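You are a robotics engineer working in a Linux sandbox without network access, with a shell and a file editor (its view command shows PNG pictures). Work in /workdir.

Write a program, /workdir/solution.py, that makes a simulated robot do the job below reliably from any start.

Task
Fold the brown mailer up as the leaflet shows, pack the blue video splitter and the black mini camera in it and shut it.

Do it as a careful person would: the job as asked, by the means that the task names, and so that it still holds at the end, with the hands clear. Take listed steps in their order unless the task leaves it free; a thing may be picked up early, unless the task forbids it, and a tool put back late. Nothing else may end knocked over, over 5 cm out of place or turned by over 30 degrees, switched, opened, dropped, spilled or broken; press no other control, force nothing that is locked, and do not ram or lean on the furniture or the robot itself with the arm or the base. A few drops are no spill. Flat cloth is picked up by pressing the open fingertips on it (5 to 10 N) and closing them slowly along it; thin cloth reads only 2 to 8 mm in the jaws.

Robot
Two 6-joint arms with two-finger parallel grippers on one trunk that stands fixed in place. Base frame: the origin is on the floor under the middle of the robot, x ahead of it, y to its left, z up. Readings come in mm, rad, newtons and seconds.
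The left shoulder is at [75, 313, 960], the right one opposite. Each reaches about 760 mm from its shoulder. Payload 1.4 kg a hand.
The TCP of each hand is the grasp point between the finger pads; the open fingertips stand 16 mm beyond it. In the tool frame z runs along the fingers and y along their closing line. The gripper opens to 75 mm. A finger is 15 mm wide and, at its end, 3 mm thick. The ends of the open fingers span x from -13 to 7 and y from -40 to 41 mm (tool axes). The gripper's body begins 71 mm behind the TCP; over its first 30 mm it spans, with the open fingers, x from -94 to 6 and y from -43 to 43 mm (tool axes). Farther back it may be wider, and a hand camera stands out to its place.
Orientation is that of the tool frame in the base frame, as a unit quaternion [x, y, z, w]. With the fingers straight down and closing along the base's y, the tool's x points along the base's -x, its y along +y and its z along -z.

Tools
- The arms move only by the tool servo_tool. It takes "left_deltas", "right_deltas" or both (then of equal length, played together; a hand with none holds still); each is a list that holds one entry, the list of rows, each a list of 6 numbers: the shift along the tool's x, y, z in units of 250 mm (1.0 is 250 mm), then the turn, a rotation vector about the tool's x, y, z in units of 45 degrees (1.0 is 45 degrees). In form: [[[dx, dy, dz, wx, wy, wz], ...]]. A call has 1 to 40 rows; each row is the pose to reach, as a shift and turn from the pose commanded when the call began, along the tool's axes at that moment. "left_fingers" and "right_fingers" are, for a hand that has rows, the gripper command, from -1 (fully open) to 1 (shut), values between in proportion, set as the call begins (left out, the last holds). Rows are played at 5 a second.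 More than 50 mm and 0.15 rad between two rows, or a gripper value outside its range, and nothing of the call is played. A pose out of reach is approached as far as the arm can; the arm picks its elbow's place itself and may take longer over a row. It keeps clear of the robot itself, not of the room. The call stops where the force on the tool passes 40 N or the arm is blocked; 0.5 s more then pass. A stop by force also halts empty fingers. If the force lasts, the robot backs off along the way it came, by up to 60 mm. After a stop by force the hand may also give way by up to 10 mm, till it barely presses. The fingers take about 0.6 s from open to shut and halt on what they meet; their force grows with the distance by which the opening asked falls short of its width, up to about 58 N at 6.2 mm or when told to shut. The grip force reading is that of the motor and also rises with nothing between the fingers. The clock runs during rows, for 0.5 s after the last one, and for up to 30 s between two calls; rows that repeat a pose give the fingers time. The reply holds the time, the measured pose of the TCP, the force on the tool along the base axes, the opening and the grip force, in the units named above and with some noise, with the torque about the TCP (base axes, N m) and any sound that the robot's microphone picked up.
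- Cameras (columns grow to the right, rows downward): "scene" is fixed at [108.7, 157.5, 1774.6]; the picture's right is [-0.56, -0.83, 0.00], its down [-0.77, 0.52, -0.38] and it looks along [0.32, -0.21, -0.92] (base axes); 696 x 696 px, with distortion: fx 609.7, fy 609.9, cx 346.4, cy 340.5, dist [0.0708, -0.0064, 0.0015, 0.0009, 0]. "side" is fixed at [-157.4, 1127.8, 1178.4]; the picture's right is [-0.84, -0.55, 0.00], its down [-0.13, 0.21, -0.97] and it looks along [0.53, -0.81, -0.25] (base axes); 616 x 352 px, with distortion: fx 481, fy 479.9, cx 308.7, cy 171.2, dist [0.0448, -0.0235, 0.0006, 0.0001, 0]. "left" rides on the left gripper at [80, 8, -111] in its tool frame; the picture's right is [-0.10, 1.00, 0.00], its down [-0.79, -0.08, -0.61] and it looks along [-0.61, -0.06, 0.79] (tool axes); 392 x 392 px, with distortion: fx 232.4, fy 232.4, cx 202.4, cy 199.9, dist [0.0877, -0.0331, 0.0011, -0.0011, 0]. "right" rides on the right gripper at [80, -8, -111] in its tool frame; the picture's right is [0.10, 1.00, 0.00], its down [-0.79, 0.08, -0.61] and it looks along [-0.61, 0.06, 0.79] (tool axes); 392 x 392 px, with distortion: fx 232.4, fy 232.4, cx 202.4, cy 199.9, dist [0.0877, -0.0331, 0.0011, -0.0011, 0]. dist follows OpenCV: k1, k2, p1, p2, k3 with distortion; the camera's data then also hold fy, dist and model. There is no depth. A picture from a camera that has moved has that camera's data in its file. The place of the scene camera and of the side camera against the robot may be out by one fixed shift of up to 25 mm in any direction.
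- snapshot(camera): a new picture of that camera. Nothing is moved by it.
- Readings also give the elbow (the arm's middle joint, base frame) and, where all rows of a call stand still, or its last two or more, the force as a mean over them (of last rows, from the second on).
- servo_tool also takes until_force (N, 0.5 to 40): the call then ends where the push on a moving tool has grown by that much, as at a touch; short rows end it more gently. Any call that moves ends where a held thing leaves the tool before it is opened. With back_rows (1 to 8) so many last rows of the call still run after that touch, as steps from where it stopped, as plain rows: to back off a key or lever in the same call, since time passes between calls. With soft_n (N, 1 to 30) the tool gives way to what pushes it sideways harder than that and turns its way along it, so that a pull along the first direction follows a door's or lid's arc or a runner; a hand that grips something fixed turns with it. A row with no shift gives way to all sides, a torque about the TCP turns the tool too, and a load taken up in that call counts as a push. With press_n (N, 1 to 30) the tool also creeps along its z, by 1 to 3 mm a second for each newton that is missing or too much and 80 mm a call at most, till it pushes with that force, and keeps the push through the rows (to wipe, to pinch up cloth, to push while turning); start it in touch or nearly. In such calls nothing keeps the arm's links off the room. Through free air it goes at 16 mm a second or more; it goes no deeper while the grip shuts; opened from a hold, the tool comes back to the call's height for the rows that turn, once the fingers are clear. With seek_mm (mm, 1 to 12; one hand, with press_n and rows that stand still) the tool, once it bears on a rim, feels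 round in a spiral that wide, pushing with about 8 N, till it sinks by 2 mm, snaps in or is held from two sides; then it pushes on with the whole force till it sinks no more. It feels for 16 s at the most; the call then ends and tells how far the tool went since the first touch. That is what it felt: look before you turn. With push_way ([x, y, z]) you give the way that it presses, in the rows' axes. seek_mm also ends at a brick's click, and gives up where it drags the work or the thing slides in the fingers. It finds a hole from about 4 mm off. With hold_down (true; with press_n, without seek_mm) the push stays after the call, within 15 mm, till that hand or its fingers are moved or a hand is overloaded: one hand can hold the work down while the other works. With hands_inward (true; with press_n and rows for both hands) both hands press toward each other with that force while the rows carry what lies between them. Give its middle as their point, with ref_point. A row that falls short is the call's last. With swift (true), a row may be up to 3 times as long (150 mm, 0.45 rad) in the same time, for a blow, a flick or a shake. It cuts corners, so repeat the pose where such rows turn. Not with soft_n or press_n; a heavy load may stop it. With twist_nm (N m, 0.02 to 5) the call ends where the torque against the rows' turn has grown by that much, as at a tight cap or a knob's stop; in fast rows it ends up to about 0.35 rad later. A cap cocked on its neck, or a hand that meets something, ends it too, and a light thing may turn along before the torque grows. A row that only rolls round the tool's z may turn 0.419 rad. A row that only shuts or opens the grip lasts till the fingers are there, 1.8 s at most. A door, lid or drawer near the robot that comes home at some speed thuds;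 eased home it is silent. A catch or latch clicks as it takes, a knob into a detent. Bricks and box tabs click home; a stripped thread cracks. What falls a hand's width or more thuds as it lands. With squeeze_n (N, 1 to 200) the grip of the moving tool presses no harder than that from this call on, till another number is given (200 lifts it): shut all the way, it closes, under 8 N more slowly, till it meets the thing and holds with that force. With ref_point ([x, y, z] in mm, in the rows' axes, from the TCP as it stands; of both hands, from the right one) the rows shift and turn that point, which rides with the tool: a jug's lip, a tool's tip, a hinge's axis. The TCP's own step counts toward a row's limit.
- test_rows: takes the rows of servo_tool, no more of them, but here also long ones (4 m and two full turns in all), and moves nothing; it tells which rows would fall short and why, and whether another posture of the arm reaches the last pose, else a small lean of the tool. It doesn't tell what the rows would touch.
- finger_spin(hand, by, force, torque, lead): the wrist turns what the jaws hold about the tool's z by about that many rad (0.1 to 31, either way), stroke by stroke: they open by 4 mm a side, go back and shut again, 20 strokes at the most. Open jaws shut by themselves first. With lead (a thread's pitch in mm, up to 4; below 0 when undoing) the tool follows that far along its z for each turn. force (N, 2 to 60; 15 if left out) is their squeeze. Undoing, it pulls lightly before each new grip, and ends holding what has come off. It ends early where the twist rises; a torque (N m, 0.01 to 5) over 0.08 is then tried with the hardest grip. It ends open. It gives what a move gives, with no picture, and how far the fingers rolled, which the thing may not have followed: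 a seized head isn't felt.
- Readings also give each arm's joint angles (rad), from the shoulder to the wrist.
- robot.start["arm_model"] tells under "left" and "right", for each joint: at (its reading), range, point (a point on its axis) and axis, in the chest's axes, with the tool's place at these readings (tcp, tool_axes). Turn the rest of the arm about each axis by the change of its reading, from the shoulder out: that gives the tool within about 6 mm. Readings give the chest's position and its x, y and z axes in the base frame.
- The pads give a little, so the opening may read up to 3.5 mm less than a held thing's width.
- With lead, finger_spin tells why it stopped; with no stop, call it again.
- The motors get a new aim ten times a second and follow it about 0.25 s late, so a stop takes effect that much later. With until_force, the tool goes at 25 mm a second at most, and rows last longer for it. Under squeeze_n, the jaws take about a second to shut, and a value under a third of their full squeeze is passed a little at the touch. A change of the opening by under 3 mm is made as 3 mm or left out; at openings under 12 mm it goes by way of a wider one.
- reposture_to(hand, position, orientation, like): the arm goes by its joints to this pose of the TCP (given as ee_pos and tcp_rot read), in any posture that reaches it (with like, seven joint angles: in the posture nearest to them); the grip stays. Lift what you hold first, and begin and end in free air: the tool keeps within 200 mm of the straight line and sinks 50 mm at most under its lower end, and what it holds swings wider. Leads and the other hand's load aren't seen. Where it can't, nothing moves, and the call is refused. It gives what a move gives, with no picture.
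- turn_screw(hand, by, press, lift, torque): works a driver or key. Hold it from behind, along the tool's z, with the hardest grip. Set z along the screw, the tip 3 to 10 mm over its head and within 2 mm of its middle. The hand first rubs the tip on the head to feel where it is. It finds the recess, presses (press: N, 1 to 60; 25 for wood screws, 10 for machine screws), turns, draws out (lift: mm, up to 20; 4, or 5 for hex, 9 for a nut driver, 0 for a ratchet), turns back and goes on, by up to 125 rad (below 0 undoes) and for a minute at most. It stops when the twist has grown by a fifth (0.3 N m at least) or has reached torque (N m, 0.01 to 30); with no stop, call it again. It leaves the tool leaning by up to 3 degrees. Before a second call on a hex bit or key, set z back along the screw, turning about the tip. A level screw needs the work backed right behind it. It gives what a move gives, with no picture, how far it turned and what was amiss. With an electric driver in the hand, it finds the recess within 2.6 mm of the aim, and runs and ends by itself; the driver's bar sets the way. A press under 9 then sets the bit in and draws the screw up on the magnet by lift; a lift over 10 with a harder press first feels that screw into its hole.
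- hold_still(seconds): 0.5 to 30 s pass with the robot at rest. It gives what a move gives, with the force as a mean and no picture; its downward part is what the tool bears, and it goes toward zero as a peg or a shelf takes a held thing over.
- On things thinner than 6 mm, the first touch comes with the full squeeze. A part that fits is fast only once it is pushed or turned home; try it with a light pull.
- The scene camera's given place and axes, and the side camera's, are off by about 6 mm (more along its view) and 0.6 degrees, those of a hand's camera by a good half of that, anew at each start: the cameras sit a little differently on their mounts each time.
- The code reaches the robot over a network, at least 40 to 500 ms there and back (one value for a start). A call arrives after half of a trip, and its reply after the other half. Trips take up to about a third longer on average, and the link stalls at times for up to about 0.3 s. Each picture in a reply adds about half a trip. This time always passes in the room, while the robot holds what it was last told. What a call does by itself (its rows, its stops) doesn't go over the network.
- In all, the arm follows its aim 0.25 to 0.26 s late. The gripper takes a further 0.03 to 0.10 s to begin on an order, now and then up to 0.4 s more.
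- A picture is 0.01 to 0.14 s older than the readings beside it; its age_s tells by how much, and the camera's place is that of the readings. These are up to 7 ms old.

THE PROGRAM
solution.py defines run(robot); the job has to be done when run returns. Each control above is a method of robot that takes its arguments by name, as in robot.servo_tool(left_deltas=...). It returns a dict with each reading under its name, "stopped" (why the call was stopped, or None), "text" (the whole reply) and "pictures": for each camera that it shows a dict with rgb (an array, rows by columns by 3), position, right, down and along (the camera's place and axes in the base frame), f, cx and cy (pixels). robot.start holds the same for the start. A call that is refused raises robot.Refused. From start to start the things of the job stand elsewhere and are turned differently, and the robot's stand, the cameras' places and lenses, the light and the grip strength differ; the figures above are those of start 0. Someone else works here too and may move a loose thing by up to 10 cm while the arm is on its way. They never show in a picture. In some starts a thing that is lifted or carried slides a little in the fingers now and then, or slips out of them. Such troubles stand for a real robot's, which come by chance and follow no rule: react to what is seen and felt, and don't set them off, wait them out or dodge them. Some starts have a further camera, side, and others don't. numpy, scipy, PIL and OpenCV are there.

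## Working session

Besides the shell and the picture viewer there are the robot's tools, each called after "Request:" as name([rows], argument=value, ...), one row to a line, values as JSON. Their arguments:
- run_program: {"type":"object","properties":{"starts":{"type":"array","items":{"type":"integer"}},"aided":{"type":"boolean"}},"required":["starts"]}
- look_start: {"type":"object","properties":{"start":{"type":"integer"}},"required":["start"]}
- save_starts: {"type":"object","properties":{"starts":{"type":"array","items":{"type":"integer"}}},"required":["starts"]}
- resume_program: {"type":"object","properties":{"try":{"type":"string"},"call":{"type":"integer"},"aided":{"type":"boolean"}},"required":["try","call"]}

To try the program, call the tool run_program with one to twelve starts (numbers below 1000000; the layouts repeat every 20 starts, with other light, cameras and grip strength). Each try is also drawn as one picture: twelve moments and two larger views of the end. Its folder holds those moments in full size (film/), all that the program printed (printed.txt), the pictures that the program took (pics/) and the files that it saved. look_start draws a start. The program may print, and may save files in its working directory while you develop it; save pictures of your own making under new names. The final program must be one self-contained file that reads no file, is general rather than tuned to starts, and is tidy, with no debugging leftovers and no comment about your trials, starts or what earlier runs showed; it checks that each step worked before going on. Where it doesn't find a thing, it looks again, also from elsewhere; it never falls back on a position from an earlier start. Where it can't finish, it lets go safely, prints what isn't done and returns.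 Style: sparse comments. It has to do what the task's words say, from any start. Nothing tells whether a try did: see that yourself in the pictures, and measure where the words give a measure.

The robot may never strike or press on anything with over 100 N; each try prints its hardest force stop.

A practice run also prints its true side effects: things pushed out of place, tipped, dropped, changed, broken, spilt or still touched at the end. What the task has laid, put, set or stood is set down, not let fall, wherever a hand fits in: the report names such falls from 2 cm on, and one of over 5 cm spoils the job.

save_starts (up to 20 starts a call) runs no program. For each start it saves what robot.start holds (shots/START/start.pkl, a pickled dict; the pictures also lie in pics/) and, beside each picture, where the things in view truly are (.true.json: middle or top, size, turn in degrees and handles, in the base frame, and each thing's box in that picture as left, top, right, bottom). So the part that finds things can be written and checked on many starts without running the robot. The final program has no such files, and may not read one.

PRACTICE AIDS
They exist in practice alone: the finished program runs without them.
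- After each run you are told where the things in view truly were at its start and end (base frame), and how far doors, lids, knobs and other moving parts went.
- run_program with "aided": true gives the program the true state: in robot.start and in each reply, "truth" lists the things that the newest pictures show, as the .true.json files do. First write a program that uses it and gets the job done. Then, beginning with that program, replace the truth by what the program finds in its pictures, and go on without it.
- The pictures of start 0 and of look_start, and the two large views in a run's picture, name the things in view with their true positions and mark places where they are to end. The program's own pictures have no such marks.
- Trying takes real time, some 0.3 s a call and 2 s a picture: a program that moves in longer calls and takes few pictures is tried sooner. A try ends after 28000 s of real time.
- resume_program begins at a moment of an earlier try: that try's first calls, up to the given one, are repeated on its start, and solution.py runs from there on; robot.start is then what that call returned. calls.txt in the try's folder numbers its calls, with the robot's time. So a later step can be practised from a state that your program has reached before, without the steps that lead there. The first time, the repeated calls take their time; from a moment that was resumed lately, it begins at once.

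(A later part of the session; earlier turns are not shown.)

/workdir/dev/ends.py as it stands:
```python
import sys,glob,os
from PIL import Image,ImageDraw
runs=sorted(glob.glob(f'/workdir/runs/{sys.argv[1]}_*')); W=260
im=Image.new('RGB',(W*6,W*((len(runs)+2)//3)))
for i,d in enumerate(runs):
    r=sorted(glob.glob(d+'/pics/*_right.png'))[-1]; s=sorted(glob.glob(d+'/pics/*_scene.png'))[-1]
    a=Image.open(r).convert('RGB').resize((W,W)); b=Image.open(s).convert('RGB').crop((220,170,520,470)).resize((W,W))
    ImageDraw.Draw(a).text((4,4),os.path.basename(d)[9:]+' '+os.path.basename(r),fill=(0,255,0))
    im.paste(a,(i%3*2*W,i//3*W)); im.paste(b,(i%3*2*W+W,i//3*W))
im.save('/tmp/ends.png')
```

Request:
run_program(starts=[2002,2004,2007,2008,2010,2013,2016,2017,2018,2019])

```text
start 2002: the program ran to its end; ended at 661 s after 350 calls; force stops 0; side effects: none; picture: runs/058_start2002/film.png
truly, at the start (base frame, mm): brown mailer middle [278.0, 110.0, 741.0], turned -84.0 degrees; blue video splitter middle [457.0, -160.0, 750.0], turned -155.0 degrees; brown mailer inside top [282.0, 111.0, 743.0], turned -84.0 degrees; black mini camera middle [500.0, 337.0, 751.0], turned -38.0 degrees; brown mailer right outer wall middle [294.0, -31.0, 741.0], turned to -0.0 degrees (shut 90.0, open 0.0); brown mailer right wall top middle [299.0, -68.0, 741.0], turned to 0.0 degrees (shut 90.0, open 0.0); brown mailer right inner wall middle [303.0, -105.0, 741.0], turned to 0.0 degrees (shut 90.0, open 0.0); brown mailer right front ear middle [202.0, -30.0, 741.0], turned to -0.0 degrees (shut 90.0, open 0.0); brown mailer right back ear middle [384.0, -10.0, 741.0], turned to 0.0 degrees (shut 90.0, open 0.0); brown mailer front wall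 middle [186.0, 100.0, 741.0], turned to 0.0 degrees (shut 90.0, open 0.0); brown mailer back wall middle [371.0, 121.0, 741.0], turned to -0.0 degrees (shut 90.0, open 0.0); folded work shorts middle [358.0, 578.0, 764.0], turned -89.0 degrees; folded work shorts middle [352.0, 569.0, 748.0], turned -91.0 degrees; brown mailer right lid wing middle [476.0, 10.0, 741.0], turned to 0.0 degrees (shut 90.0, open 0.0); brown mailer left inner wall middle [254.0, 326.0, 741.0], turned to 0.0 degrees (shut 90.0, open 0.0); brown mailer lid middle [462.0, 131.0, 741.0], turned to -0.0 degrees (shut 90.0, open 0.0)
truly, at the end (base frame, mm): brown mailer middle [386.0, 102.0, 741.0], turned -87.0 degrees; blue video splitter middle [405.0, 82.0, 753.0], turned -86.0 degrees; brown mailer inside top [390.0, 102.0, 743.0], turned -87.0 degrees; black mini camera middle [398.0, 163.0, 754.0], turned -87.0 degrees; folded work shorts middle [358.0, 578.0, 764.0], turned -89.0 degrees; folded work shorts middle [352.0, 569.0, 748.0], turned -91.0 degrees; top tool cabinet drawer middle [501.0, -600.0, 872.0], slid to 0.0 (shut 0.0, open 375.0); second tool cabinet drawer middle [501.0, -600.0, 779.0], slid to 0.0 (shut 0.0, open 375.0); brown mailer left wall top middle [380.0, 207.0, 810.0], turned to 88.8 degrees (shut 90.0, open 0.0); brown mailer left front ear middle [347.0, 205.0, 774.0], turned to 89.5 degrees (shut 90.0, open 0.0); brown mailer left outer wall middle [380.0, 210.0, 776.0], turned to 89.6 degrees (shut 90.0, open 0.0); brown mailer left inner wall middle [381.0, 203.0, 776.0], turned to 90.6 degrees (shut 90.0, open 0.0); brown mailer left lid wing middle [382.0, 199.0, 782.0], turned to 89.1 degrees (shut 90.0, open 0.0); brown mailer left back ear middle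 [412.0, 208.0, 774.0], turned to 89.5 degrees (shut 90.0, open 0.0); third tool cabinet drawer middle [501.0, -600.0, 685.0], slid to 0.0 (shut 0.0, open 375.0)
truly, parts that move: brown mailer right outer wall turns from 90 (shut) to 0 (open) degrees: -0 at the start, -0.2 to 90.4 on the way, 89.6 at the end; brown mailer right wall top turns from 90 (shut) to 0 (open) degrees: 0 at the start, 0 to 98.1 on the way, 89 at the end; brown mailer right inner wall turns from 90 (shut) to 0 (open) degrees: 0 at the start, 0 to 110.4 on the way, 91.3 at the end; brown mailer right front ear turns from 90 (shut) to 0 (open) degrees: -0 at the start, -78.1 to 172 on the way, 89.5 at the end; brown mailer right back ear turns from 90 (shut) to 0 (open) degrees: 0 at the start, 0 to 172 on the way, 89.5 at the end; brown mailer front wall turns from 90 (shut) to 0 (open) degrees: 0 at the start, 0 to 161.2 on the way, 89.3 at the end; brown mailer back wall turns from 90 (shut) to 0 (open) degrees: -0 at the start, -0 to 91.1 on the way, 91 at the end; brown mailer right lid wing turns from 90 (shut) to 0 (open) degrees: 0 at the start, -3.4 to 105.4 on the way, 88.1 at the end
The mailer is packed and shut.

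start 2004: the program ran to its end; ended at 649 s after 382 calls; force stops 0; side effects: none; picture: runs/058_start2004/film.png
truly, at the start (base frame, mm): brown mailer middle [441.0, 12.0, 741.0], turned -61.0 degrees; blue video splitter middle [674.0, -166.0, 750.0], turned 27.0 degrees; brown mailer inside top [444.0, 14.0, 743.0], turned -61.0 degrees; black mini camera middle [668.0, 292.0, 751.0], turned 23.0 degrees; folded work shorts middle [458.0, 528.0, 764.0], turned -89.0 degrees; folded work shorts middle [452.0, 519.0, 748.0], turned -91.0 degrees; top tool cabinet drawer middle [601.0, -650.0, 872.0], slid to 0.0 (shut 0.0, open 375.0); brown mailer left inner wall middle [334.0, 200.0, 741.0], turned to 0.0 degrees (shut 90.0, open 0.0); brown mailer right front ear middle [425.0, -148.0, 741.0], turned to -0.0 degrees (shut 90.0, open 0.0); brown mailer left wall top middle [352.0, 168.0, 741.0], turned to 0.0 degrees (shut 90.0, open 0.0); second tool cabinet drawer middle [601.0, -650.0, 779.0], slid to 0.0 (shut 0.0, open 375.0)
truly, at the end (base frame, mm): brown mailer middle [380.0, 66.0, 741.0], turned -89.0 degrees; blue video splitter middle [397.0, 44.0, 753.0], turned 92.0 degrees; brown mailer inside top [384.0, 66.0, 743.0], turned -89.0 degrees; black mini camera middle [396.0, 126.0, 754.0], turned -91.0 degrees; folded work shorts middle [458.0, 528.0, 764.0], turned -89.0 degrees; folded work shorts middle [452.0, 519.0, 748.0], turned -91.0 degrees; brown mailer left wall top middle [379.0, 171.0, 810.0], turned to 88.4 degrees (shut 90.0, open 0.0); brown mailer left front ear middle [346.0, 171.0, 774.0], turned to 89.5 degrees (shut 90.0, open 0.0); brown mailer left outer wall middle [379.0, 174.0,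 776.0], turned to 89.6 degrees (shut 90.0, open 0.0); brown mailer left inner wall middle [379.0, 167.0, 776.0], turned to 91.0 degrees (shut 90.0, open 0.0); brown mailer left lid wing middle [380.0, 163.0, 782.0], turned to 89.1 degrees (shut 90.0, open 0.0); brown mailer left back ear middle [411.0, 171.0, 774.0], turned to 89.5 degrees (shut 90.0, open 0.0)
truly, parts that move: top tool cabinet drawer slides from 0 (shut) to 375 (open) mm: 0 at the start, 0 to 0 on the way, 0 at the end; brown mailer left inner wall turns from 90 (shut) to 0 (open) degrees: 0 at the start, 0 to 108.7 on the way, 91 at the end; brown mailer right front ear turns from 90 (shut) to 0 (open) degrees: -0 at the start, -77.4 to 172 on the way, 89.8 at the end; brown mailer left wall top turns from 90 (shut) to 0 (open) degrees: 0 at the start, 0 to 97.6 on the way, 88.4 at the end; second tool cabinet drawer slides from 0 (shut) to 375 (open) mm: 0 at the start, 0 to 0 on the way, 0 at the end; brown mailer left front ear turns from 90 (shut) to 0 (open) degrees: -0 at the start, -77.4 to 172 on the way, 89.5 at the end; brown mailer left outer wall turns from 90 (shut) to 0 (open) degrees: -0 at the start, -0.1 to 90.4 on the way, 89.6 at the end; brown mailer left back ear turns from 90 (shut) to 0 (open) degrees: 0 at the start, 0 to 172 on the way, 89.5 at the end
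The mailer is packed and shut.

start 2007: the program ran to its end; ended at 632 s after 349 calls; force stops 1, the hardest at 40 N; side effects: none; picture: runs/058_start2007/film.png
truly, at the start (base frame, mm): brown mailer middle [297.0, 14.0, 741.0], turned -108.0 degrees; blue video splitter middle [528.0, -193.0, 750.0], turned 146.0 degrees; brown mailer inside top [301.0, 13.0, 743.0], turned -108.0 degrees; black mini camera middle [570.0, 253.0, 751.0], turned -87.0 degrees; folded work shorts middle [358.0, 528.0, 764.0], turned -89.0 degrees; folded work shorts middle [352.0, 520.0, 748.0], turned -91.0 degrees; top tool cabinet drawer middle [501.0, -650.0, 872.0], slid to 0.0 (shut 0.0, open 375.0); brown mailer right inner wall middle [231.0, -192.0, 741.0], turned to 0.0 degrees (shut 90.0, open 0.0); second tool cabinet drawer middle [501.0, -650.0, 779.0], slid to 0.0 (shut 0.0, open 375.0); brown mailer right wall top middle [242.0, -157.0, 741.0], turned to 0.0 degrees (shut 90.0, open 0.0); brown mailer left inner wall middle [363.0, 220.0, 741.0], turned to 0.0 degrees (shut 90.0, open 0.0); brown mailer right back ear middle [344.0, -139.0, 741.0], turned to 0.0 degrees (shut 90.0, open 0.0); brown mailer right outer wall middle [254.0, -122.0, 741.0], turned to -0.0 degrees (shut 90.0, open 0.0); brown mailer right lid wing middle [436.0, -159.0, 741.0], turned to 0.0 degrees (shut 90.0, open 0.0); brown mailer left wall top middle [352.0, 185.0, 741.0], turned to 0.0 degrees (shut 90.0, open 0.0); brown mailer left front ear middle [250.0, 167.0, 741.0], turned to -0.0 degrees (shut 90.0, open 0.0)
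truly, at the end (base frame, mm): brown mailer middle [371.0, 64.0, 741.0], turned -91.0 degrees; blue video splitter middle [388.0, 42.0, 753.0], turned -91.0 degrees; brown mailer inside top [375.0, 64.0, 743.0], turned -91.0 degrees; black mini camera middle [390.0, 123.0, 754.0], turned -92.0 degrees; folded work shorts middle [358.0, 528.0, 764.0], turned -89.0 degrees; folded work shorts middle [352.0, 520.0, 748.0], turned -91.0 degrees; top tool cabinet drawer middle [501.0, -650.0, 872.0], slid to 0.0 (shut 0.0, open 375.0); brown mailer left wall top middle [373.0, 169.0, 810.0], turned to 88.8 degrees (shut 90.0, open 0.0); brown mailer left front ear middle [340.0, 169.0, 774.0], turned to 89.5 degrees (shut 90.0, open 0.0); brown mailer left outer wall middle [373.0, 172.0, 776.0], turned to 89.6 degrees (shut 90.0, open 0.0); second tool cabinet drawer middle [501.0, -650.0, 779.0], slid to 0.0 (shut 0.0, open 375.0); brown mailer left inner wall middle [373.0, 165.0, 776.0], turned to 90.5 degrees (shut 90.0, open 0.0); brown mailer left lid wing middle [374.0, 161.0, 782.0], turned to 89.1 degrees (shut 90.0, open 0.0); brown mailer left back ear middle [405.0, 168.0, 774.0], turned to 89.5 degrees (shut 90.0, open 0.0)
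truly, parts that move: top tool cabinet drawer slides from 0 (shut) to 375 (open) mm: 0 at the start, 0 to 0 on the way, 0 at the end; brown mailer right inner wall turns from 90 (shut) to 0 (open) degrees: 0 at the start, 0 to 109.3 on the way, 90.1 at the end; second tool cabinet drawer slides from 0 (shut) to 375 (open) mm: 0 at the start, 0 to 0 on the way, 0 at the end; brown mailer right wall top turns from 90 (shut) to 0 (open) degrees: 0 at the start, 0 to 98.1 on the way, 90.3 at the end; brown mailer left inner wall turns from 90 (shut) to 0 (open) degrees: 0 at the start, 0 to 103.2 on the way, 90.5 at the end; brown mailer right back ear turns from 90 (shut) to 0 (open) degrees: 0 at the start, 0 to 172 on the way, 89.5 at the end; brown mailer right outer wall turns from 90 (shut) to 0 (open) degrees: -0 at the start, -0.1 to 90.4 on the way, 89.6 at the end; brown mailer right lid wing turns from 90 (shut) to 0 (open) degrees: 0 at the start, -3.4 to 108.7 on the way, 88.1 at the end
The mailer is packed and shut.

start 2008: the program ran to its end; ended at 613 s after 348 calls; force stops 0; side effects: none; picture: runs/058_start2008/film.png
truly, at the start (base frame, mm): brown mailer middle [315.0, 52.0, 741.0], turned -102.0 degrees; blue video splitter middle [575.0, -218.0, 750.0], turned 172.0 degrees; brown mailer inside top [319.0, 51.0, 743.0], turned -102.0 degrees; black mini camera middle [561.0, 218.0, 751.0], turned 52.0 degrees; folded work shorts middle [358.0, 528.0, 764.0], turned -89.0 degrees; folded work shorts middle [352.0, 520.0, 748.0], turned -91.0 degrees; top tool cabinet drawer middle [501.0, -650.0, 872.0], slid to 0.0 (shut 0.0, open 375.0); brown mailer left inner wall middle [361.0, 264.0, 741.0], turned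 to 0.0 degrees (shut 90.0, open 0.0); second tool cabinet drawer middle [501.0, -650.0, 779.0], slid to 0.0 (shut 0.0, open 375.0); brown mailer right inner wall middle [269.0, -160.0, 741.0], turned to 0.0 degrees (shut 90.0, open 0.0); brown mailer left wall top middle [353.0, 228.0, 741.0], turned to 0.0 degrees (shut 90.0, open 0.0); brown mailer right wall top middle [277.0, -124.0, 741.0], turned to 0.0 degrees (shut 90.0, open 0.0); brown mailer left front ear middle [253.0, 200.0, 741.0], turned to -0.0 degrees (shut 90.0, open 0.0); brown mailer left outer wall middle [345.0, 191.0, 741.0], turned to -0.0 degrees (shut 90.0, open 0.0); third tool cabinet drawer middle [501.0, -650.0, 685.0], slid to 0.0 (shut 0.0, open 375.0); brown mailer right outer wall middle [285.0, -87.0, 741.0], turned to -0.0 degrees (shut 90.0, open 0.0)
truly, at the end (base frame, mm): brown mailer middle [365.0, 56.0, 741.0], turned -94.0 degrees; blue video splitter middle [384.0, 36.0, 753.0], turned -98.0 degrees; brown mailer inside top [369.0, 56.0, 743.0], turned -94.0 degrees; black mini camera middle [388.0, 115.0, 754.0], turned -6.0 degrees; folded work shorts middle [358.0, 528.0, 764.0], turned -89.0 degrees; folded work shorts middle [352.0, 520.0, 748.0], turned -91.0 degrees; top tool cabinet drawer middle [501.0, -650.0, 872.0], slid to 0.0 (shut 0.0, open 375.0); brown mailer left wall top middle [372.0, 161.0, 810.0], turned to 88.6 degrees (shut 90.0, open 0.0); brown mailer left front ear middle [339.0, 163.0, 774.0], turned to 89.5 degrees (shut 90.0, open 0.0); brown mailer left outer wall middle [372.0, 165.0, 776.0], turned to 89.6 degrees (shut 90.0, open 0.0); brown mailer left inner wall middle [372.0, 157.0, 776.0], turned to 90.8 degrees (shut 90.0, open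 0.0); brown mailer left lid wing middle [372.0, 153.0, 782.0], turned to 89.1 degrees (shut 90.0, open 0.0); second tool cabinet drawer middle [501.0, -650.0, 779.0], slid to 0.0 (shut 0.0, open 375.0); brown mailer left back ear middle [404.0, 159.0, 774.0], turned to 89.5 degrees (shut 90.0, open 0.0)
truly, parts that move: top tool cabinet drawer slides from 0 (shut) to 375 (open) mm: 0 at the start, 0 to 0 on the way, 0 at the end; brown mailer left inner wall turns from 90 (shut) to 0 (open) degrees: 0 at the start, 0 to 108 on the way, 90.8 at the end; second tool cabinet drawer slides from 0 (shut) to 375 (open) mm: 0 at the start, 0 to 0 on the way, 0 at the end; brown mailer right inner wall turns from 90 (shut) to 0 (open) degrees: 0 at the start, 0 to 110.8 on the way, 91.3 at the end; brown mailer left wall top turns from 90 (shut) to 0 (open) degrees: 0 at the start, 0 to 98.1 on the way, 88.6 at the end; brown mailer right wall top turns from 90 (shut) to 0 (open) degrees: 0 at the start, 0 to 98.2 on the way, 88.1 at the end; brown mailer left front ear turns from 90 (shut) to 0 (open) degrees: -0 at the start, -77.1 to 172 on the way, 89.5 at the end; brown mailer left outer wall turns from 90 (shut) to 0 (open) degrees: -0 at the start, -0.1 to 90.4 on the way, 89.6 at the end
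The mailer is packed and shut.

start 2010: the program ran to its end; ended at 676 s after 354 calls; force stops 0; side effects: none; picture: runs/058_start2010/film.png
truly, at the start (base frame, mm): brown mailer middle [321.0, 24.0, 741.0], turned -92.0 degrees; blue video splitter middle [498.0, -166.0, 750.0], turned -2.0 degrees; brown mailer inside top [325.0, 24.0, 743.0], turned -92.0 degrees; black mini camera middle [540.0, 335.0, 751.0], turned -146.0 degrees; folded work shorts middle [358.0, 578.0, 764.0], turned -89.0 degrees; folded work shorts middle [352.0, 569.0, 748.0], turned -91.0 degrees; top tool cabinet drawer middle [501.0, -600.0, 872.0], slid to 0.0 (shut 0.0, open 375.0); brown mailer right inner wall middle [314.0, -192.0, 741.0], turned to 0.0 degrees (shut 90.0, open 0.0); second tool cabinet drawer middle [501.0, -600.0, 779.0], slid to 0.0 (shut 0.0, open 375.0); brown mailer left inner wall middle [328.0, 241.0, 741.0], turned to 0.0 degrees (shut 90.0, open 0.0); brown mailer right wall top middle [315.0, -155.0, 741.0], turned to 0.0 degrees (shut 90.0, open 0.0); brown mailer left wall top middle [327.0, 204.0, 741.0], turned to 0.0 degrees (shut 90.0, open 0.0); brown mailer right outer wall middle [316.0, -118.0, 741.0], turned to -0.0 degrees (shut 90.0, open 0.0); third tool cabinet drawer middle [501.0, -600.0, 685.0], slid to 0.0 (shut 0.0, open 375.0); brown mailer right front ear middle [225.0, -104.0, 741.0], turned to -0.0 degrees (shut 90.0, open 0.0); brown mailer left front ear middle [234.0, 159.0, 741.0], turned to -0.0 degrees (shut 90.0, open 0.0)
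truly, at the end (base frame, mm): brown mailer middle [372.0, 95.0, 741.0], turned -87.0 degrees; blue video splitter middle [390.0, 74.0, 753.0], turned 95.0 degrees; brown mailer inside top [376.0, 96.0, 743.0], turned -87.0 degrees; black mini camera middle [385.0, 156.0, 754.0], turned -177.0 degrees; folded work shorts middle [358.0, 578.0, 764.0], turned -89.0 degrees; folded work shorts middle [352.0, 569.0, 748.0], turned -91.0 degrees; top tool cabinet drawer middle [501.0, -600.0, 872.0], slid to 0.0 (shut 0.0, open 375.0); brown mailer left wall top middle [367.0, 200.0, 810.0], turned to 88.1 degrees (shut 90.0, open 0.0); brown mailer left front ear middle [334.0, 199.0, 774.0], turned to 89.5 degrees (shut 90.0, open 0.0); second tool cabinet drawer middle [501.0, -600.0, 779.0], slid to 0.0 (shut 0.0, open 375.0); brown mailer left outer wall middle [366.0, 204.0, 776.0], turned to 89.6 degrees (shut 90.0, open 0.0); brown mailer left inner wall middle [367.0, 197.0, 776.0], turned to 91.3 degrees (shut 90.0, open 0.0); brown mailer left lid wing middle [368.0, 193.0, 782.0], turned to 89.1 degrees (shut 90.0, open 0.0); brown mailer left back ear middle [399.0, 202.0, 774.0], turned to 89.5 degrees (shut 90.0, open 0.0); third tool cabinet drawer middle [501.0, -600.0, 685.0], slid to 0.0 (shut 0.0, open 375.0)
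truly, parts that move: top tool cabinet drawer slides from 0 (shut) to 375 (open) mm: 0 at the start, 0 to 0 on the way, 0 at the end; brown mailer right inner wall turns from 90 (shut) to 0 (open) degrees: 0 at the start, 0 to 105.6 on the way, 90.6 at the end; second tool cabinet drawer slides from 0 (shut) to 375 (open) mm: 0 at the start, 0 to 0 on the way, 0 at the end; brown mailer left inner wall turns from 90 (shut) to 0 (open) degrees: 0 at the start, 0 to 106.6 on the way, 91.3 at the end; brown mailer right wall top turns from 90 (shut) to 0 (open) degrees: 0 at the start, 0 to 98.1 on the way, 89.8 at the end; brown mailer left wall top turns from 90 (shut) to 0 (open) degrees: 0 at the start, 0 to 97.9 on the way, 88.1 at the end; brown mailer right outer wall turns from 90 (shut) to 0 (open) degrees: -0 at the start, -0.1 to 90.4 on the way, 89.6 at the end; third tool cabinet drawer slides from 0 (shut) to 375 (open) mm: 0 at the start, 0 to 0 on the way, 0 at the end
The mailer is packed and shut.

start 2013: the program ran to its end; ended at 728 s after 392 calls; force stops 0; side effects: none; picture: runs/058_start2013/film.png
truly, at the start (base frame, mm): brown mailer middle [376.0, 4.0, 741.0], turned -97.0 degrees; blue video splitter middle [643.0, -294.0, 750.0], turned -82.0 degrees; brown mailer inside top [380.0, 3.0, 743.0], turned -97.0 degrees; black mini camera middle [660.0, 191.0, 751.0], turned 100.0 degrees; folded work shorts middle [408.0, 428.0, 764.0], turned -89.0 degrees; folded work shorts middle [402.0, 419.0, 748.0], turned -91.0 degrees; brown mailer left inner wall middle [403.0, 219.0, 741.0], turned to 0.0 degrees (shut 90.0, open 0.0); brown mailer right inner wall middle [348.0, -211.0, 741.0], turned to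 0.0 degrees (shut 90.0, open 0.0); brown mailer left wall top middle [398.0, 182.0, 741.0], turned to 0.0 degrees (shut 90.0, open 0.0); brown mailer right wall top middle [353.0, -175.0, 741.0], turned to 0.0 degrees (shut 90.0, open 0.0); brown mailer left front ear middle [301.0, 146.0, 741.0], turned to -0.0 degrees (shut 90.0, open 0.0); brown mailer left outer wall middle [394.0, 145.0, 741.0], turned to -0.0 degrees (shut 90.0, open 0.0); top tool cabinet drawer middle [551.0, -750.0, 872.0], slid to 0.0 (shut 0.0, open 375.0); brown mailer right outer wall middle [358.0, -137.0, 741.0], turned to -0.0 degrees (shut 90.0, open 0.0); brown mailer right front ear middle [268.0, -115.0, 741.0], turned to -0.0 degrees (shut 90.0, open 0.0)
truly, at the end (base frame, mm): brown mailer middle [415.0, -10.0, 741.0], turned -87.0 degrees; blue video splitter middle [437.0, -39.0, 753.0], turned 93.0 degrees; brown mailer inside top [419.0, -10.0, 743.0], turned -87.0 degrees; black mini camera middle [427.0, 52.0, 754.0], turned 2.0 degrees; folded work shorts middle [408.0, 428.0, 764.0], turned -89.0 degrees; folded work shorts middle [402.0, 419.0, 748.0], turned -91.0 degrees
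truly, parts that move: brown mailer left inner wall turns from 90 (shut) to 0 (open) degrees: 0 at the start, 0 to 102.9 on the way, 90.6 at the end; brown mailer right inner wall turns from 90 (shut) to 0 (open) degrees: 0 at the start, 0 to 106 on the way, 90.6 at the end; brown mailer left wall top turns from 90 (shut) to 0 (open) degrees: 0 at the start, 0 to 97.8 on the way, 88.8 at the end; brown mailer right wall top turns from 90 (shut) to 0 (open) degrees: 0 at the start, 0 to 97.9 on the way, 90.3 at the end; brown mailer left front ear turns from 90 (shut) to 0 (open) degrees: -0 at the start, -75.4 to 172 on the way, 89.5 at the end; brown mailer left outer wall turns from 90 (shut) to 0 (open) degrees: -0 at the start, -0.1 to 90.4 on the way, 89.6 at the end; top tool cabinet drawer slides from 0 (shut) to 375 (open) mm: 0 at the start, 0 to 0 on the way, 0 at the end; brown mailer right outer wall turns from 90 (shut) to 0 (open) degrees: -0 at the start, -0.1 to 90.4 on the way, 89.6 at the end
Stopped at: shut the lid. Not done: shut the lid

start 2016: the program ran to its end; ended at 699 s after 364 calls; force stops 0; side effects: none; picture: runs/058_start2016/film.png
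truly, at the start (base frame, mm): brown mailer middle [378.0, 26.0, 741.0], turned -106.0 degrees; blue video splitter middle [544.0, -216.0, 750.0], turned -139.0 degrees; brown mailer inside top [382.0, 25.0, 743.0], turned -106.0 degrees; black mini camera middle [607.0, 178.0, 751.0], turned 2.0 degrees; folded work shorts middle [458.0, 528.0, 764.0], turned -89.0 degrees; folded work shorts middle [452.0, 520.0, 748.0], turned -91.0 degrees; top tool cabinet drawer middle [601.0, -650.0, 872.0], slid to 0.0 (shut 0.0, open 375.0); second tool cabinet drawer middle [601.0, -650.0, 779.0], slid to 0.0 (shut 0.0, open 375.0); brown mailer left inner wall middle [439.0, 234.0, 741.0], turned to 0.0 degrees (shut 90.0, open 0.0); brown mailer right inner wall middle [318.0, -182.0, 741.0], turned to 0.0 degrees (shut 90.0, open 0.0); brown mailer left wall top middle [429.0, 199.0, 741.0], turned to 0.0 degrees (shut 90.0, open 0.0); third tool cabinet drawer middle [601.0, -650.0, 685.0], slid to 0.0 (shut 0.0, open 375.0); brown mailer left front ear middle [327.0, 178.0, 741.0], turned to -0.0 degrees (shut 90.0, open 0.0); brown mailer right wall top middle [328.0, -146.0, 741.0], turned to 0.0 degrees (shut 90.0, open 0.0); brown mailer left outer wall middle [418.0, 163.0, 741.0], turned to -0.0 degrees (shut 90.0, open 0.0)
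truly, at the end (base frame, mm): brown mailer middle [391.0, 61.0, 741.0], turned -91.0 degrees; blue video splitter middle [407.0, 36.0, 753.0], turned -89.0 degrees; brown mailer inside top [395.0, 61.0, 743.0], turned -91.0 degrees; black mini camera middle [407.0, 120.0, 754.0], turned -91.0 degrees; folded work shorts middle [458.0, 528.0, 764.0], turned -89.0 degrees; folded work shorts middle [452.0, 520.0, 748.0], turned -91.0 degrees; brown mailer left wall top middle [392.0, 166.0, 810.0], turned to 88.7 degrees (shut 90.0, open 0.0); brown mailer left front ear middle [359.0, 166.0, 774.0], turned to 89.5 degrees (shut 90.0, open 0.0); brown mailer left outer wall middle [392.0, 169.0, 776.0], turned to 89.6 degrees (shut 90.0, open 0.0); brown mailer left inner wall middle [392.0, 162.0, 776.0], turned to 90.7 degrees (shut 90.0, open 0.0); brown mailer left lid wing middle [393.0, 158.0, 782.0], turned to 89.1 degrees (shut 90.0, open 0.0); brown mailer left back ear middle [424.0, 165.0, 774.0], turned to 89.5 degrees (shut 90.0, open 0.0)
truly, parts that move: top tool cabinet drawer slides from 0 (shut) to 375 (open) mm: 0 at the start, 0 to 0 on the way, 0 at the end; second tool cabinet drawer slides from 0 (shut) to 375 (open) mm: 0 at the start, 0 to 0 on the way, 0 at the end; brown mailer left inner wall turns from 90 (shut) to 0 (open) degrees: 0 at the start, 0 to 108.1 on the way, 90.7 at the end; brown mailer right inner wall turns from 90 (shut) to 0 (open) degrees: 0 at the start, 0 to 109.7 on the way, 90.3 at the end; brown mailer left wall top turns from 90 (shut) to 0 (open) degrees: 0 at the start, 0 to 97.9 on the way, 88.7 at the end; third tool cabinet drawer slides from 0 (shut) to 375 (open) mm: 0 at the start, 0 to 0 on the way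, 0 at the end; brown mailer left front ear turns from 90 (shut) to 0 (open) degrees: -0 at the start, -76.5 to 172 on the way, 89.5 at the end; brown mailer right wall top turns from 90 (shut) to 0 (open) degrees: 0 at the start, 0 to 98.1 on the way, 89.2 at the end
The mailer is packed and shut.

start 2017: the program ran to its end; ended at 729 s after 372 calls; force stops 1, the hardest at 40 N; side effects: none; picture: runs/058_start2017/film.png
truly, at the start (base frame, mm): brown mailer middle [376.0, 7.0, 741.0], turned -82.0 degrees; blue video splitter middle [632.0, -157.0, 750.0], turned -105.0 degrees; brown mailer inside top [380.0, 7.0, 743.0], turned -82.0 degrees; black mini camera middle [455.0, 233.0, 751.0], turned 6.0 degrees; top tool cabinet drawer middle [551.0, -650.0, 872.0], slid to 0.0 (shut 0.0, open 375.0); folded work shorts middle [408.0, 528.0, 764.0], turned -89.0 degrees; folded work shorts middle [402.0, 519.0, 748.0], turned -91.0 degrees; second tool cabinet drawer middle [551.0, -650.0, 779.0], slid to 0.0 (shut 0.0, open 375.0); brown mailer left inner wall middle [346.0, 221.0, 741.0], turned to 0.0 degrees (shut 90.0, open 0.0); third tool cabinet drawer middle [551.0, -650.0, 685.0], slid to 0.0 (shut 0.0, open 375.0); brown mailer right inner wall middle [407.0, -208.0, 741.0], turned to 0.0 degrees (shut 90.0, open 0.0); brown mailer left wall top middle [351.0, 185.0, 741.0], turned to 0.0 degrees (shut 90.0, open 0.0); brown mailer right wall top middle [401.0, -171.0, 741.0], turned to 0.0 degrees (shut 90.0, open 0.0); brown mailer left outer wall middle [356.0, 148.0, 741.0], turned to -0.0 degrees (shut 90.0, open 0.0); brown mailer left front ear middle [267.0, 124.0, 741.0], turned to -0.0 degrees (shut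 90.0, open 0.0); brown mailer right front ear middle [304.0, -136.0, 741.0], turned to -0.0 degrees (shut 90.0, open 0.0)
truly, at the end (base frame, mm): brown mailer middle [385.0, 62.0, 741.0], turned -89.0 degrees; blue video splitter middle [403.0, 40.0, 753.0], turned 92.0 degrees; brown mailer inside top [389.0, 62.0, 743.0], turned -89.0 degrees; black mini camera middle [399.0, 123.0, 754.0], turned 0.0 degrees; folded work shorts middle [408.0, 528.0, 764.0], turned -89.0 degrees; folded work shorts middle [402.0, 519.0, 748.0], turned -91.0 degrees; brown mailer left wall top middle [383.0, 167.0, 810.0], turned to 88.8 degrees (shut 90.0, open 0.0); brown mailer left front ear middle [351.0, 166.0, 774.0], turned to 89.5 degrees (shut 90.0, open 0.0); brown mailer left outer wall middle [383.0, 170.0, 776.0], turned to 89.6 degrees (shut 90.0, open 0.0); brown mailer left inner wall middle [384.0, 163.0, 776.0], turned to 90.6 degrees (shut 90.0, open 0.0); brown mailer left lid wing middle [385.0, 159.0, 782.0], turned to 89.1 degrees (shut 90.0, open 0.0); top tool cabinet drawer middle [551.0, -650.0, 872.0], slid to 0.0 (shut 0.0, open 375.0); brown mailer left back ear middle [416.0, 167.0, 774.0], turned to 89.5 degrees (shut 90.0, open 0.0)
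truly, parts that move: top tool cabinet drawer slides from 0 (shut) to 375 (open) mm: 0 at the start, 0 to 0 on the way, 0 at the end; second tool cabinet drawer slides from 0 (shut) to 375 (open) mm: 0 at the start, 0 to 0 on the way, 0 at the end; brown mailer left inner wall turns from 90 (shut) to 0 (open) degrees: 0 at the start, 0 to 108.6 on the way, 90.6 at the end; third tool cabinet drawer slides from 0 (shut) to 375 (open) mm: 0 at the start, 0 to 0 on the way, 0 at the end; brown mailer right inner wall turns from 90 (shut) to 0 (open) degrees: 0 at the start, -0.1 to 109.1 on the way, 90.2 at the end; brown mailer left wall top turns from 90 (shut) to 0 (open) degrees: 0 at the start, 0 to 97.9 on the way, 88.8 at the end; brown mailer right wall top turns from 90 (shut) to 0 (open) degrees: 0 at the start, -0.1 to 97.9 on the way, 90.1 at the end; brown mailer left outer wall turns from 90 (shut) to 0 (open) degrees: -0 at the start, -0 to 90.4 on the way, 89.6 at the end
The mailer is packed and shut.

start 2018: the program ran to its end; ended at 643 s after 349 calls; force stops 0; side effects: none; picture: runs/058_start2018/film.png
truly, at the start (base frame, mm): brown mailer middle [365.0, 9.0, 741.0], turned -107.0 degrees; blue video splitter middle [589.0, -233.0, 750.0], turned -14.0 degrees; brown mailer inside top [369.0, 8.0, 743.0], turned -107.0 degrees; black mini camera middle [626.0, 153.0, 751.0], turned 52.0 degrees; folded work shorts middle [408.0, 478.0, 764.0], turned -89.0 degrees; folded work shorts middle [402.0, 469.0, 748.0], turned -91.0 degrees; top tool cabinet drawer middle [551.0, -700.0, 872.0], slid to 0.0 (shut 0.0, open 375.0); second tool cabinet drawer middle [551.0, -700.0, 779.0], slid to 0.0 (shut 0.0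, open 375.0); brown mailer left inner wall middle [430.0, 216.0, 741.0], turned to 0.0 degrees (shut 90.0, open 0.0); brown mailer left front ear middle [317.0, 162.0, 741.0], turned to -0.0 degrees (shut 90.0, open 0.0); brown mailer right inner wall middle [301.0, -198.0, 741.0], turned to 0.0 degrees (shut 90.0, open 0.0); brown mailer left wall top middle [419.0, 181.0, 741.0], turned to 0.0 degrees (shut 90.0, open 0.0); third tool cabinet drawer middle [551.0, -700.0, 685.0], slid to 0.0 (shut 0.0, open 375.0); brown mailer left outer wall middle [408.0, 145.0, 741.0], turned to -0.0 degrees (shut 90.0, open 0.0); brown mailer right wall top middle [312.0, -162.0, 741.0], turned to 0.0 degrees (shut 90.0, open 0.0); brown mailer right back ear middle [414.0, -143.0, 741.0], turned to 0.0 degrees (shut 90.0, open 0.0)
truly, at the end (base frame, mm): brown mailer middle [394.0, 19.0, 741.0], turned -88.0 degrees; blue video splitter middle [413.0, -3.0, 753.0], turned 94.0 degrees; brown mailer inside top [398.0, 19.0, 743.0], turned -88.0 degrees; black mini camera middle [408.0, 78.0, 754.0], turned 2.0 degrees; folded work shorts middle [408.0, 478.0, 764.0], turned -89.0 degrees; folded work shorts middle [402.0, 469.0, 748.0], turned -91.0 degrees; top tool cabinet drawer middle [551.0, -700.0, 872.0], slid to 0.0 (shut 0.0, open 375.0); brown mailer left wall top middle [389.0, 124.0, 810.0], turned to 88.8 degrees (shut 90.0, open 0.0); brown mailer left front ear middle [357.0, 123.0, 774.0], turned to 89.5 degrees (shut 90.0, open 0.0)
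truly, parts that move: top tool cabinet drawer slides from 0 (shut) to 375 (open) mm: 0 at the start, 0 to 0 on the way, 0 at the end; second tool cabinet drawer slides from 0 (shut) to 375 (open) mm: 0 at the start, 0 to 0 on the way, 0 at the end; brown mailer left inner wall turns from 90 (shut) to 0 (open) degrees: 0 at the start, 0 to 104.3 on the way, 90.6 at the end; brown mailer left front ear turns from 90 (shut) to 0 (open) degrees: -0 at the start, -76.1 to 172 on the way, 89.5 at the end; brown mailer right inner wall turns from 90 (shut) to 0 (open) degrees: 0 at the start, 0 to 98.4 on the way, 90.9 at the end; brown mailer left wall top turns from 90 (shut) to 0 (open) degrees: 0 at the start, 0 to 97.9 on the way, 88.8 at the end; third tool cabinet drawer slides from 0 (shut) to 375 (open) mm: 0 at the start, 0 to 0 on the way, 0 at the end; brown mailer left outer wall turns from 90 (shut) to 0 (open) degrees: -0 at the start, -0 to 90.4 on the way, 89.6 at the end
The mailer is packed and shut.

start 2019: the program ran to its end; ended at 714 s after 349 calls; force stops 0; side effects: none; picture: runs/058_start2019/film.png
truly, at the start (base frame, mm): brown mailer middle [388.0, 49.0, 741.0], turned -106.0 degrees; blue video splitter middle [599.0, -200.0, 750.0], turned 143.0 degrees; brown mailer inside top [392.0, 48.0, 743.0], turned -106.0 degrees; black mini camera middle [556.0, 269.0, 751.0], turned 23.0 degrees; folded work shorts middle [408.0, 528.0, 764.0], turned -89.0 degrees; folded work shorts middle [402.0, 520.0, 748.0], turned -91.0 degrees; top tool cabinet drawer middle [551.0, -650.0, 872.0], slid to 0.0 (shut 0.0, open 375.0); second tool cabinet drawer middle [551.0, -650.0, 779.0], slid to 0.0 (shut 0.0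, open 375.0); third tool cabinet drawer middle [551.0, -650.0, 685.0], slid to 0.0 (shut 0.0, open 375.0); brown mailer left inner wall middle [447.0, 258.0, 741.0], turned to 0.0 degrees (shut 90.0, open 0.0); brown mailer right inner wall middle [329.0, -159.0, 741.0], turned to 0.0 degrees (shut 90.0, open 0.0); brown mailer left front ear middle [336.0, 201.0, 741.0], turned to -0.0 degrees (shut 90.0, open 0.0); brown mailer left wall top middle [437.0, 222.0, 741.0], turned to 0.0 degrees (shut 90.0, open 0.0); brown mailer right wall top middle [339.0, -124.0, 741.0], turned to 0.0 degrees (shut 90.0, open 0.0); brown mailer left outer wall middle [427.0, 187.0, 741.0], turned to -0.0 degrees (shut 90.0, open 0.0); fourth tool cabinet drawer middle [551.0, -650.0, 592.0], slid to 0.0 (shut 0.0, open 375.0)
truly, at the end (base frame, mm): brown mailer middle [382.0, 66.0, 741.0], turned -88.0 degrees; blue video splitter middle [400.0, 44.0, 753.0], turned -87.0 degrees; brown mailer inside top [386.0, 66.0, 743.0], turned -88.0 degrees; black mini camera middle [397.0, 128.0, 754.0], turned 1.0 degrees; folded work shorts middle [408.0, 528.0, 764.0], turned -89.0 degrees; folded work shorts middle [402.0, 520.0, 748.0], turned -91.0 degrees; brown mailer left wall top middle [377.0, 171.0, 810.0], turned to 88.5 degrees (shut 90.0, open 0.0); brown mailer left front ear middle [344.0, 170.0, 774.0], turned to 89.5 degrees (shut 90.0, open 0.0); top tool cabinet drawer middle [551.0, -650.0, 872.0], slid to 0.0 (shut 0.0, open 375.0); brown mailer left outer wall middle [377.0, 175.0, 776.0], turned to 89.6 degrees (shut 90.0, open 0.0); brown mailer left inner wall middle [377.0, 167.0, 776.0], turned to 90.9 degrees (shut 90.0, open 0.0); brown mailer left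 lid wing middle [379.0, 163.0, 782.0], turned to 89.1 degrees (shut 90.0, open 0.0); brown mailer left back ear middle [409.0, 172.0, 774.0], turned to 89.5 degrees (shut 90.0, open 0.0); second tool cabinet drawer middle [551.0, -650.0, 779.0], slid to 0.0 (shut 0.0, open 375.0)
truly, parts that move: top tool cabinet drawer slides from 0 (shut) to 375 (open) mm: 0 at the start, 0 to 0 on the way, 0 at the end; second tool cabinet drawer slides from 0 (shut) to 375 (open) mm: 0 at the start, 0 to 0 on the way, 0 at the end; third tool cabinet drawer slides from 0 (shut) to 375 (open) mm: 0 at the start, 0 to 0 on the way, 0 at the end; brown mailer left inner wall turns from 90 (shut) to 0 (open) degrees: 0 at the start, 0 to 108.8 on the way, 90.9 at the end; brown mailer right inner wall turns from 90 (shut) to 0 (open) degrees: 0 at the start, 0 to 108.8 on the way, 91.1 at the end; brown mailer left front ear turns from 90 (shut) to 0 (open) degrees: -0 at the start, -77.4 to 172 on the way, 89.5 at the end; brown mailer left wall top turns from 90 (shut) to 0 (open) degrees: 0 at the start, 0 to 97.9 on the way, 88.5 at the end; brown mailer right wall top turns from 90 (shut) to 0 (open) degrees: 0 at the start, 0 to 98.2 on the way, 89.3 at the end
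The mailer is packed and shut.
```

```bash
cd /workdir; python3 dev/ends.py 058; ls runs/058_start2013/pics | grep png | tail -40 | tr '\n' ' '; echo; tail -110 runs/058_start2013/calls.txt | awk '{printf "%s:%s:%s ", $1,$2,substr($4,1,2)}'
```

```text
187_right.png 203_scene.png 206_left.png 211_left.png 233_right.png 239_right.png 260_scene.png 264_right.png 271_right.png 277_right.png 280_scene.png 284_left.png 290_left.png 297_left.png 303_left.png 310_right.png 322_left.png 324_right.png 327_right.png 341_left.png 344_left.png 346_right.png 358_scene.png 361_left.png 363_right.png 366_right.png 372_left.png 388_right.png 389_scene.png 395_right.png 396_scene.png 402_right.png 408_left.png 409_scene.png 415_right.png 416_scene.png 422_right.png 423_scene.png 429_right.png 430_scene.png 
283:539.8:se 284:541.4:ho 285:541.6:sn 286:543.3:se 287:545.2:se 288:546.4:se 289:549.0:se 290:550.6:se 291:552.6:se 292:556.2:se 293:558.2:se 294:559.6:se 295:560.8:se 296:565.2:se 297:566.5:ho 298:566.8:sn 299:568.5:se 300:569.9:ho 301:570.2:sn 302:572.5:ho 303:572.8:sn 304:577.3:se 305:580.5:se 306:582.1:se 307:584.1:se 308:585.9:se 309:588.3:se 310:590.1:se 311:591.9:se 312:596.3:se 313:598.7:se 314:598.9:sn 315:601.3:se 316:602.7:ho 317:603.0:sn 318:605.4:ho 319:605.7:sn 320:608.5:se 321:609.9:ho 322:610.2:sn 323:613.6:se 324:615.4:se 325:617.8:se 326:621.6:se 327:623.0:ho 328:623.2:sn 329:626.3:se 330:627.6:se 331:629.8:se 332:631.1:se 333:632.7:se 334:634.7:se 335:636.1:se 336:637.5:se 337:640.7:se 338:642.3:se 339:645.1:se 340:646.8:se 341:648.4:se 342:649.8:ho 343:650.1:sn 344:651.5:sn 345:653.9:se 346:655.1:se 347:656.3:se 348:657.6:se 349:659.0:ho 350:659.3:sn 351:660.8:sn 352:663.1:se 353:664.3:se 354:665.5:se 355:666.9:se 356:668.3:ho 357:668.5:sn 358:671.9:se 359:673.7:se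 360:674.9:se 361:678.7:se 362:680.1:ho 363:680.4:sn 364:681.2:sn 365:684.0:se 366:685.2:se 367:686.6:se 368:688.0:se 369:689.4:ho 370:689.6:sn 371:691.2:sn 372:693.6:se 373:694.8:se 374:695.9:se 375:697.3:se 376:698.7:ho 377:699.0:sn 378:700.5:sn 379:703.0:se 380:704.3:se 381:705.5:se 382:706.9:se 383:708.3:ho 384:708.6:sn 385:710.1:sn 386:712.5:se 387:713.8:se 388:715.0:se 389:720.6:se 390:723.0:se 391:725.0:se 392:727.5:se 
```

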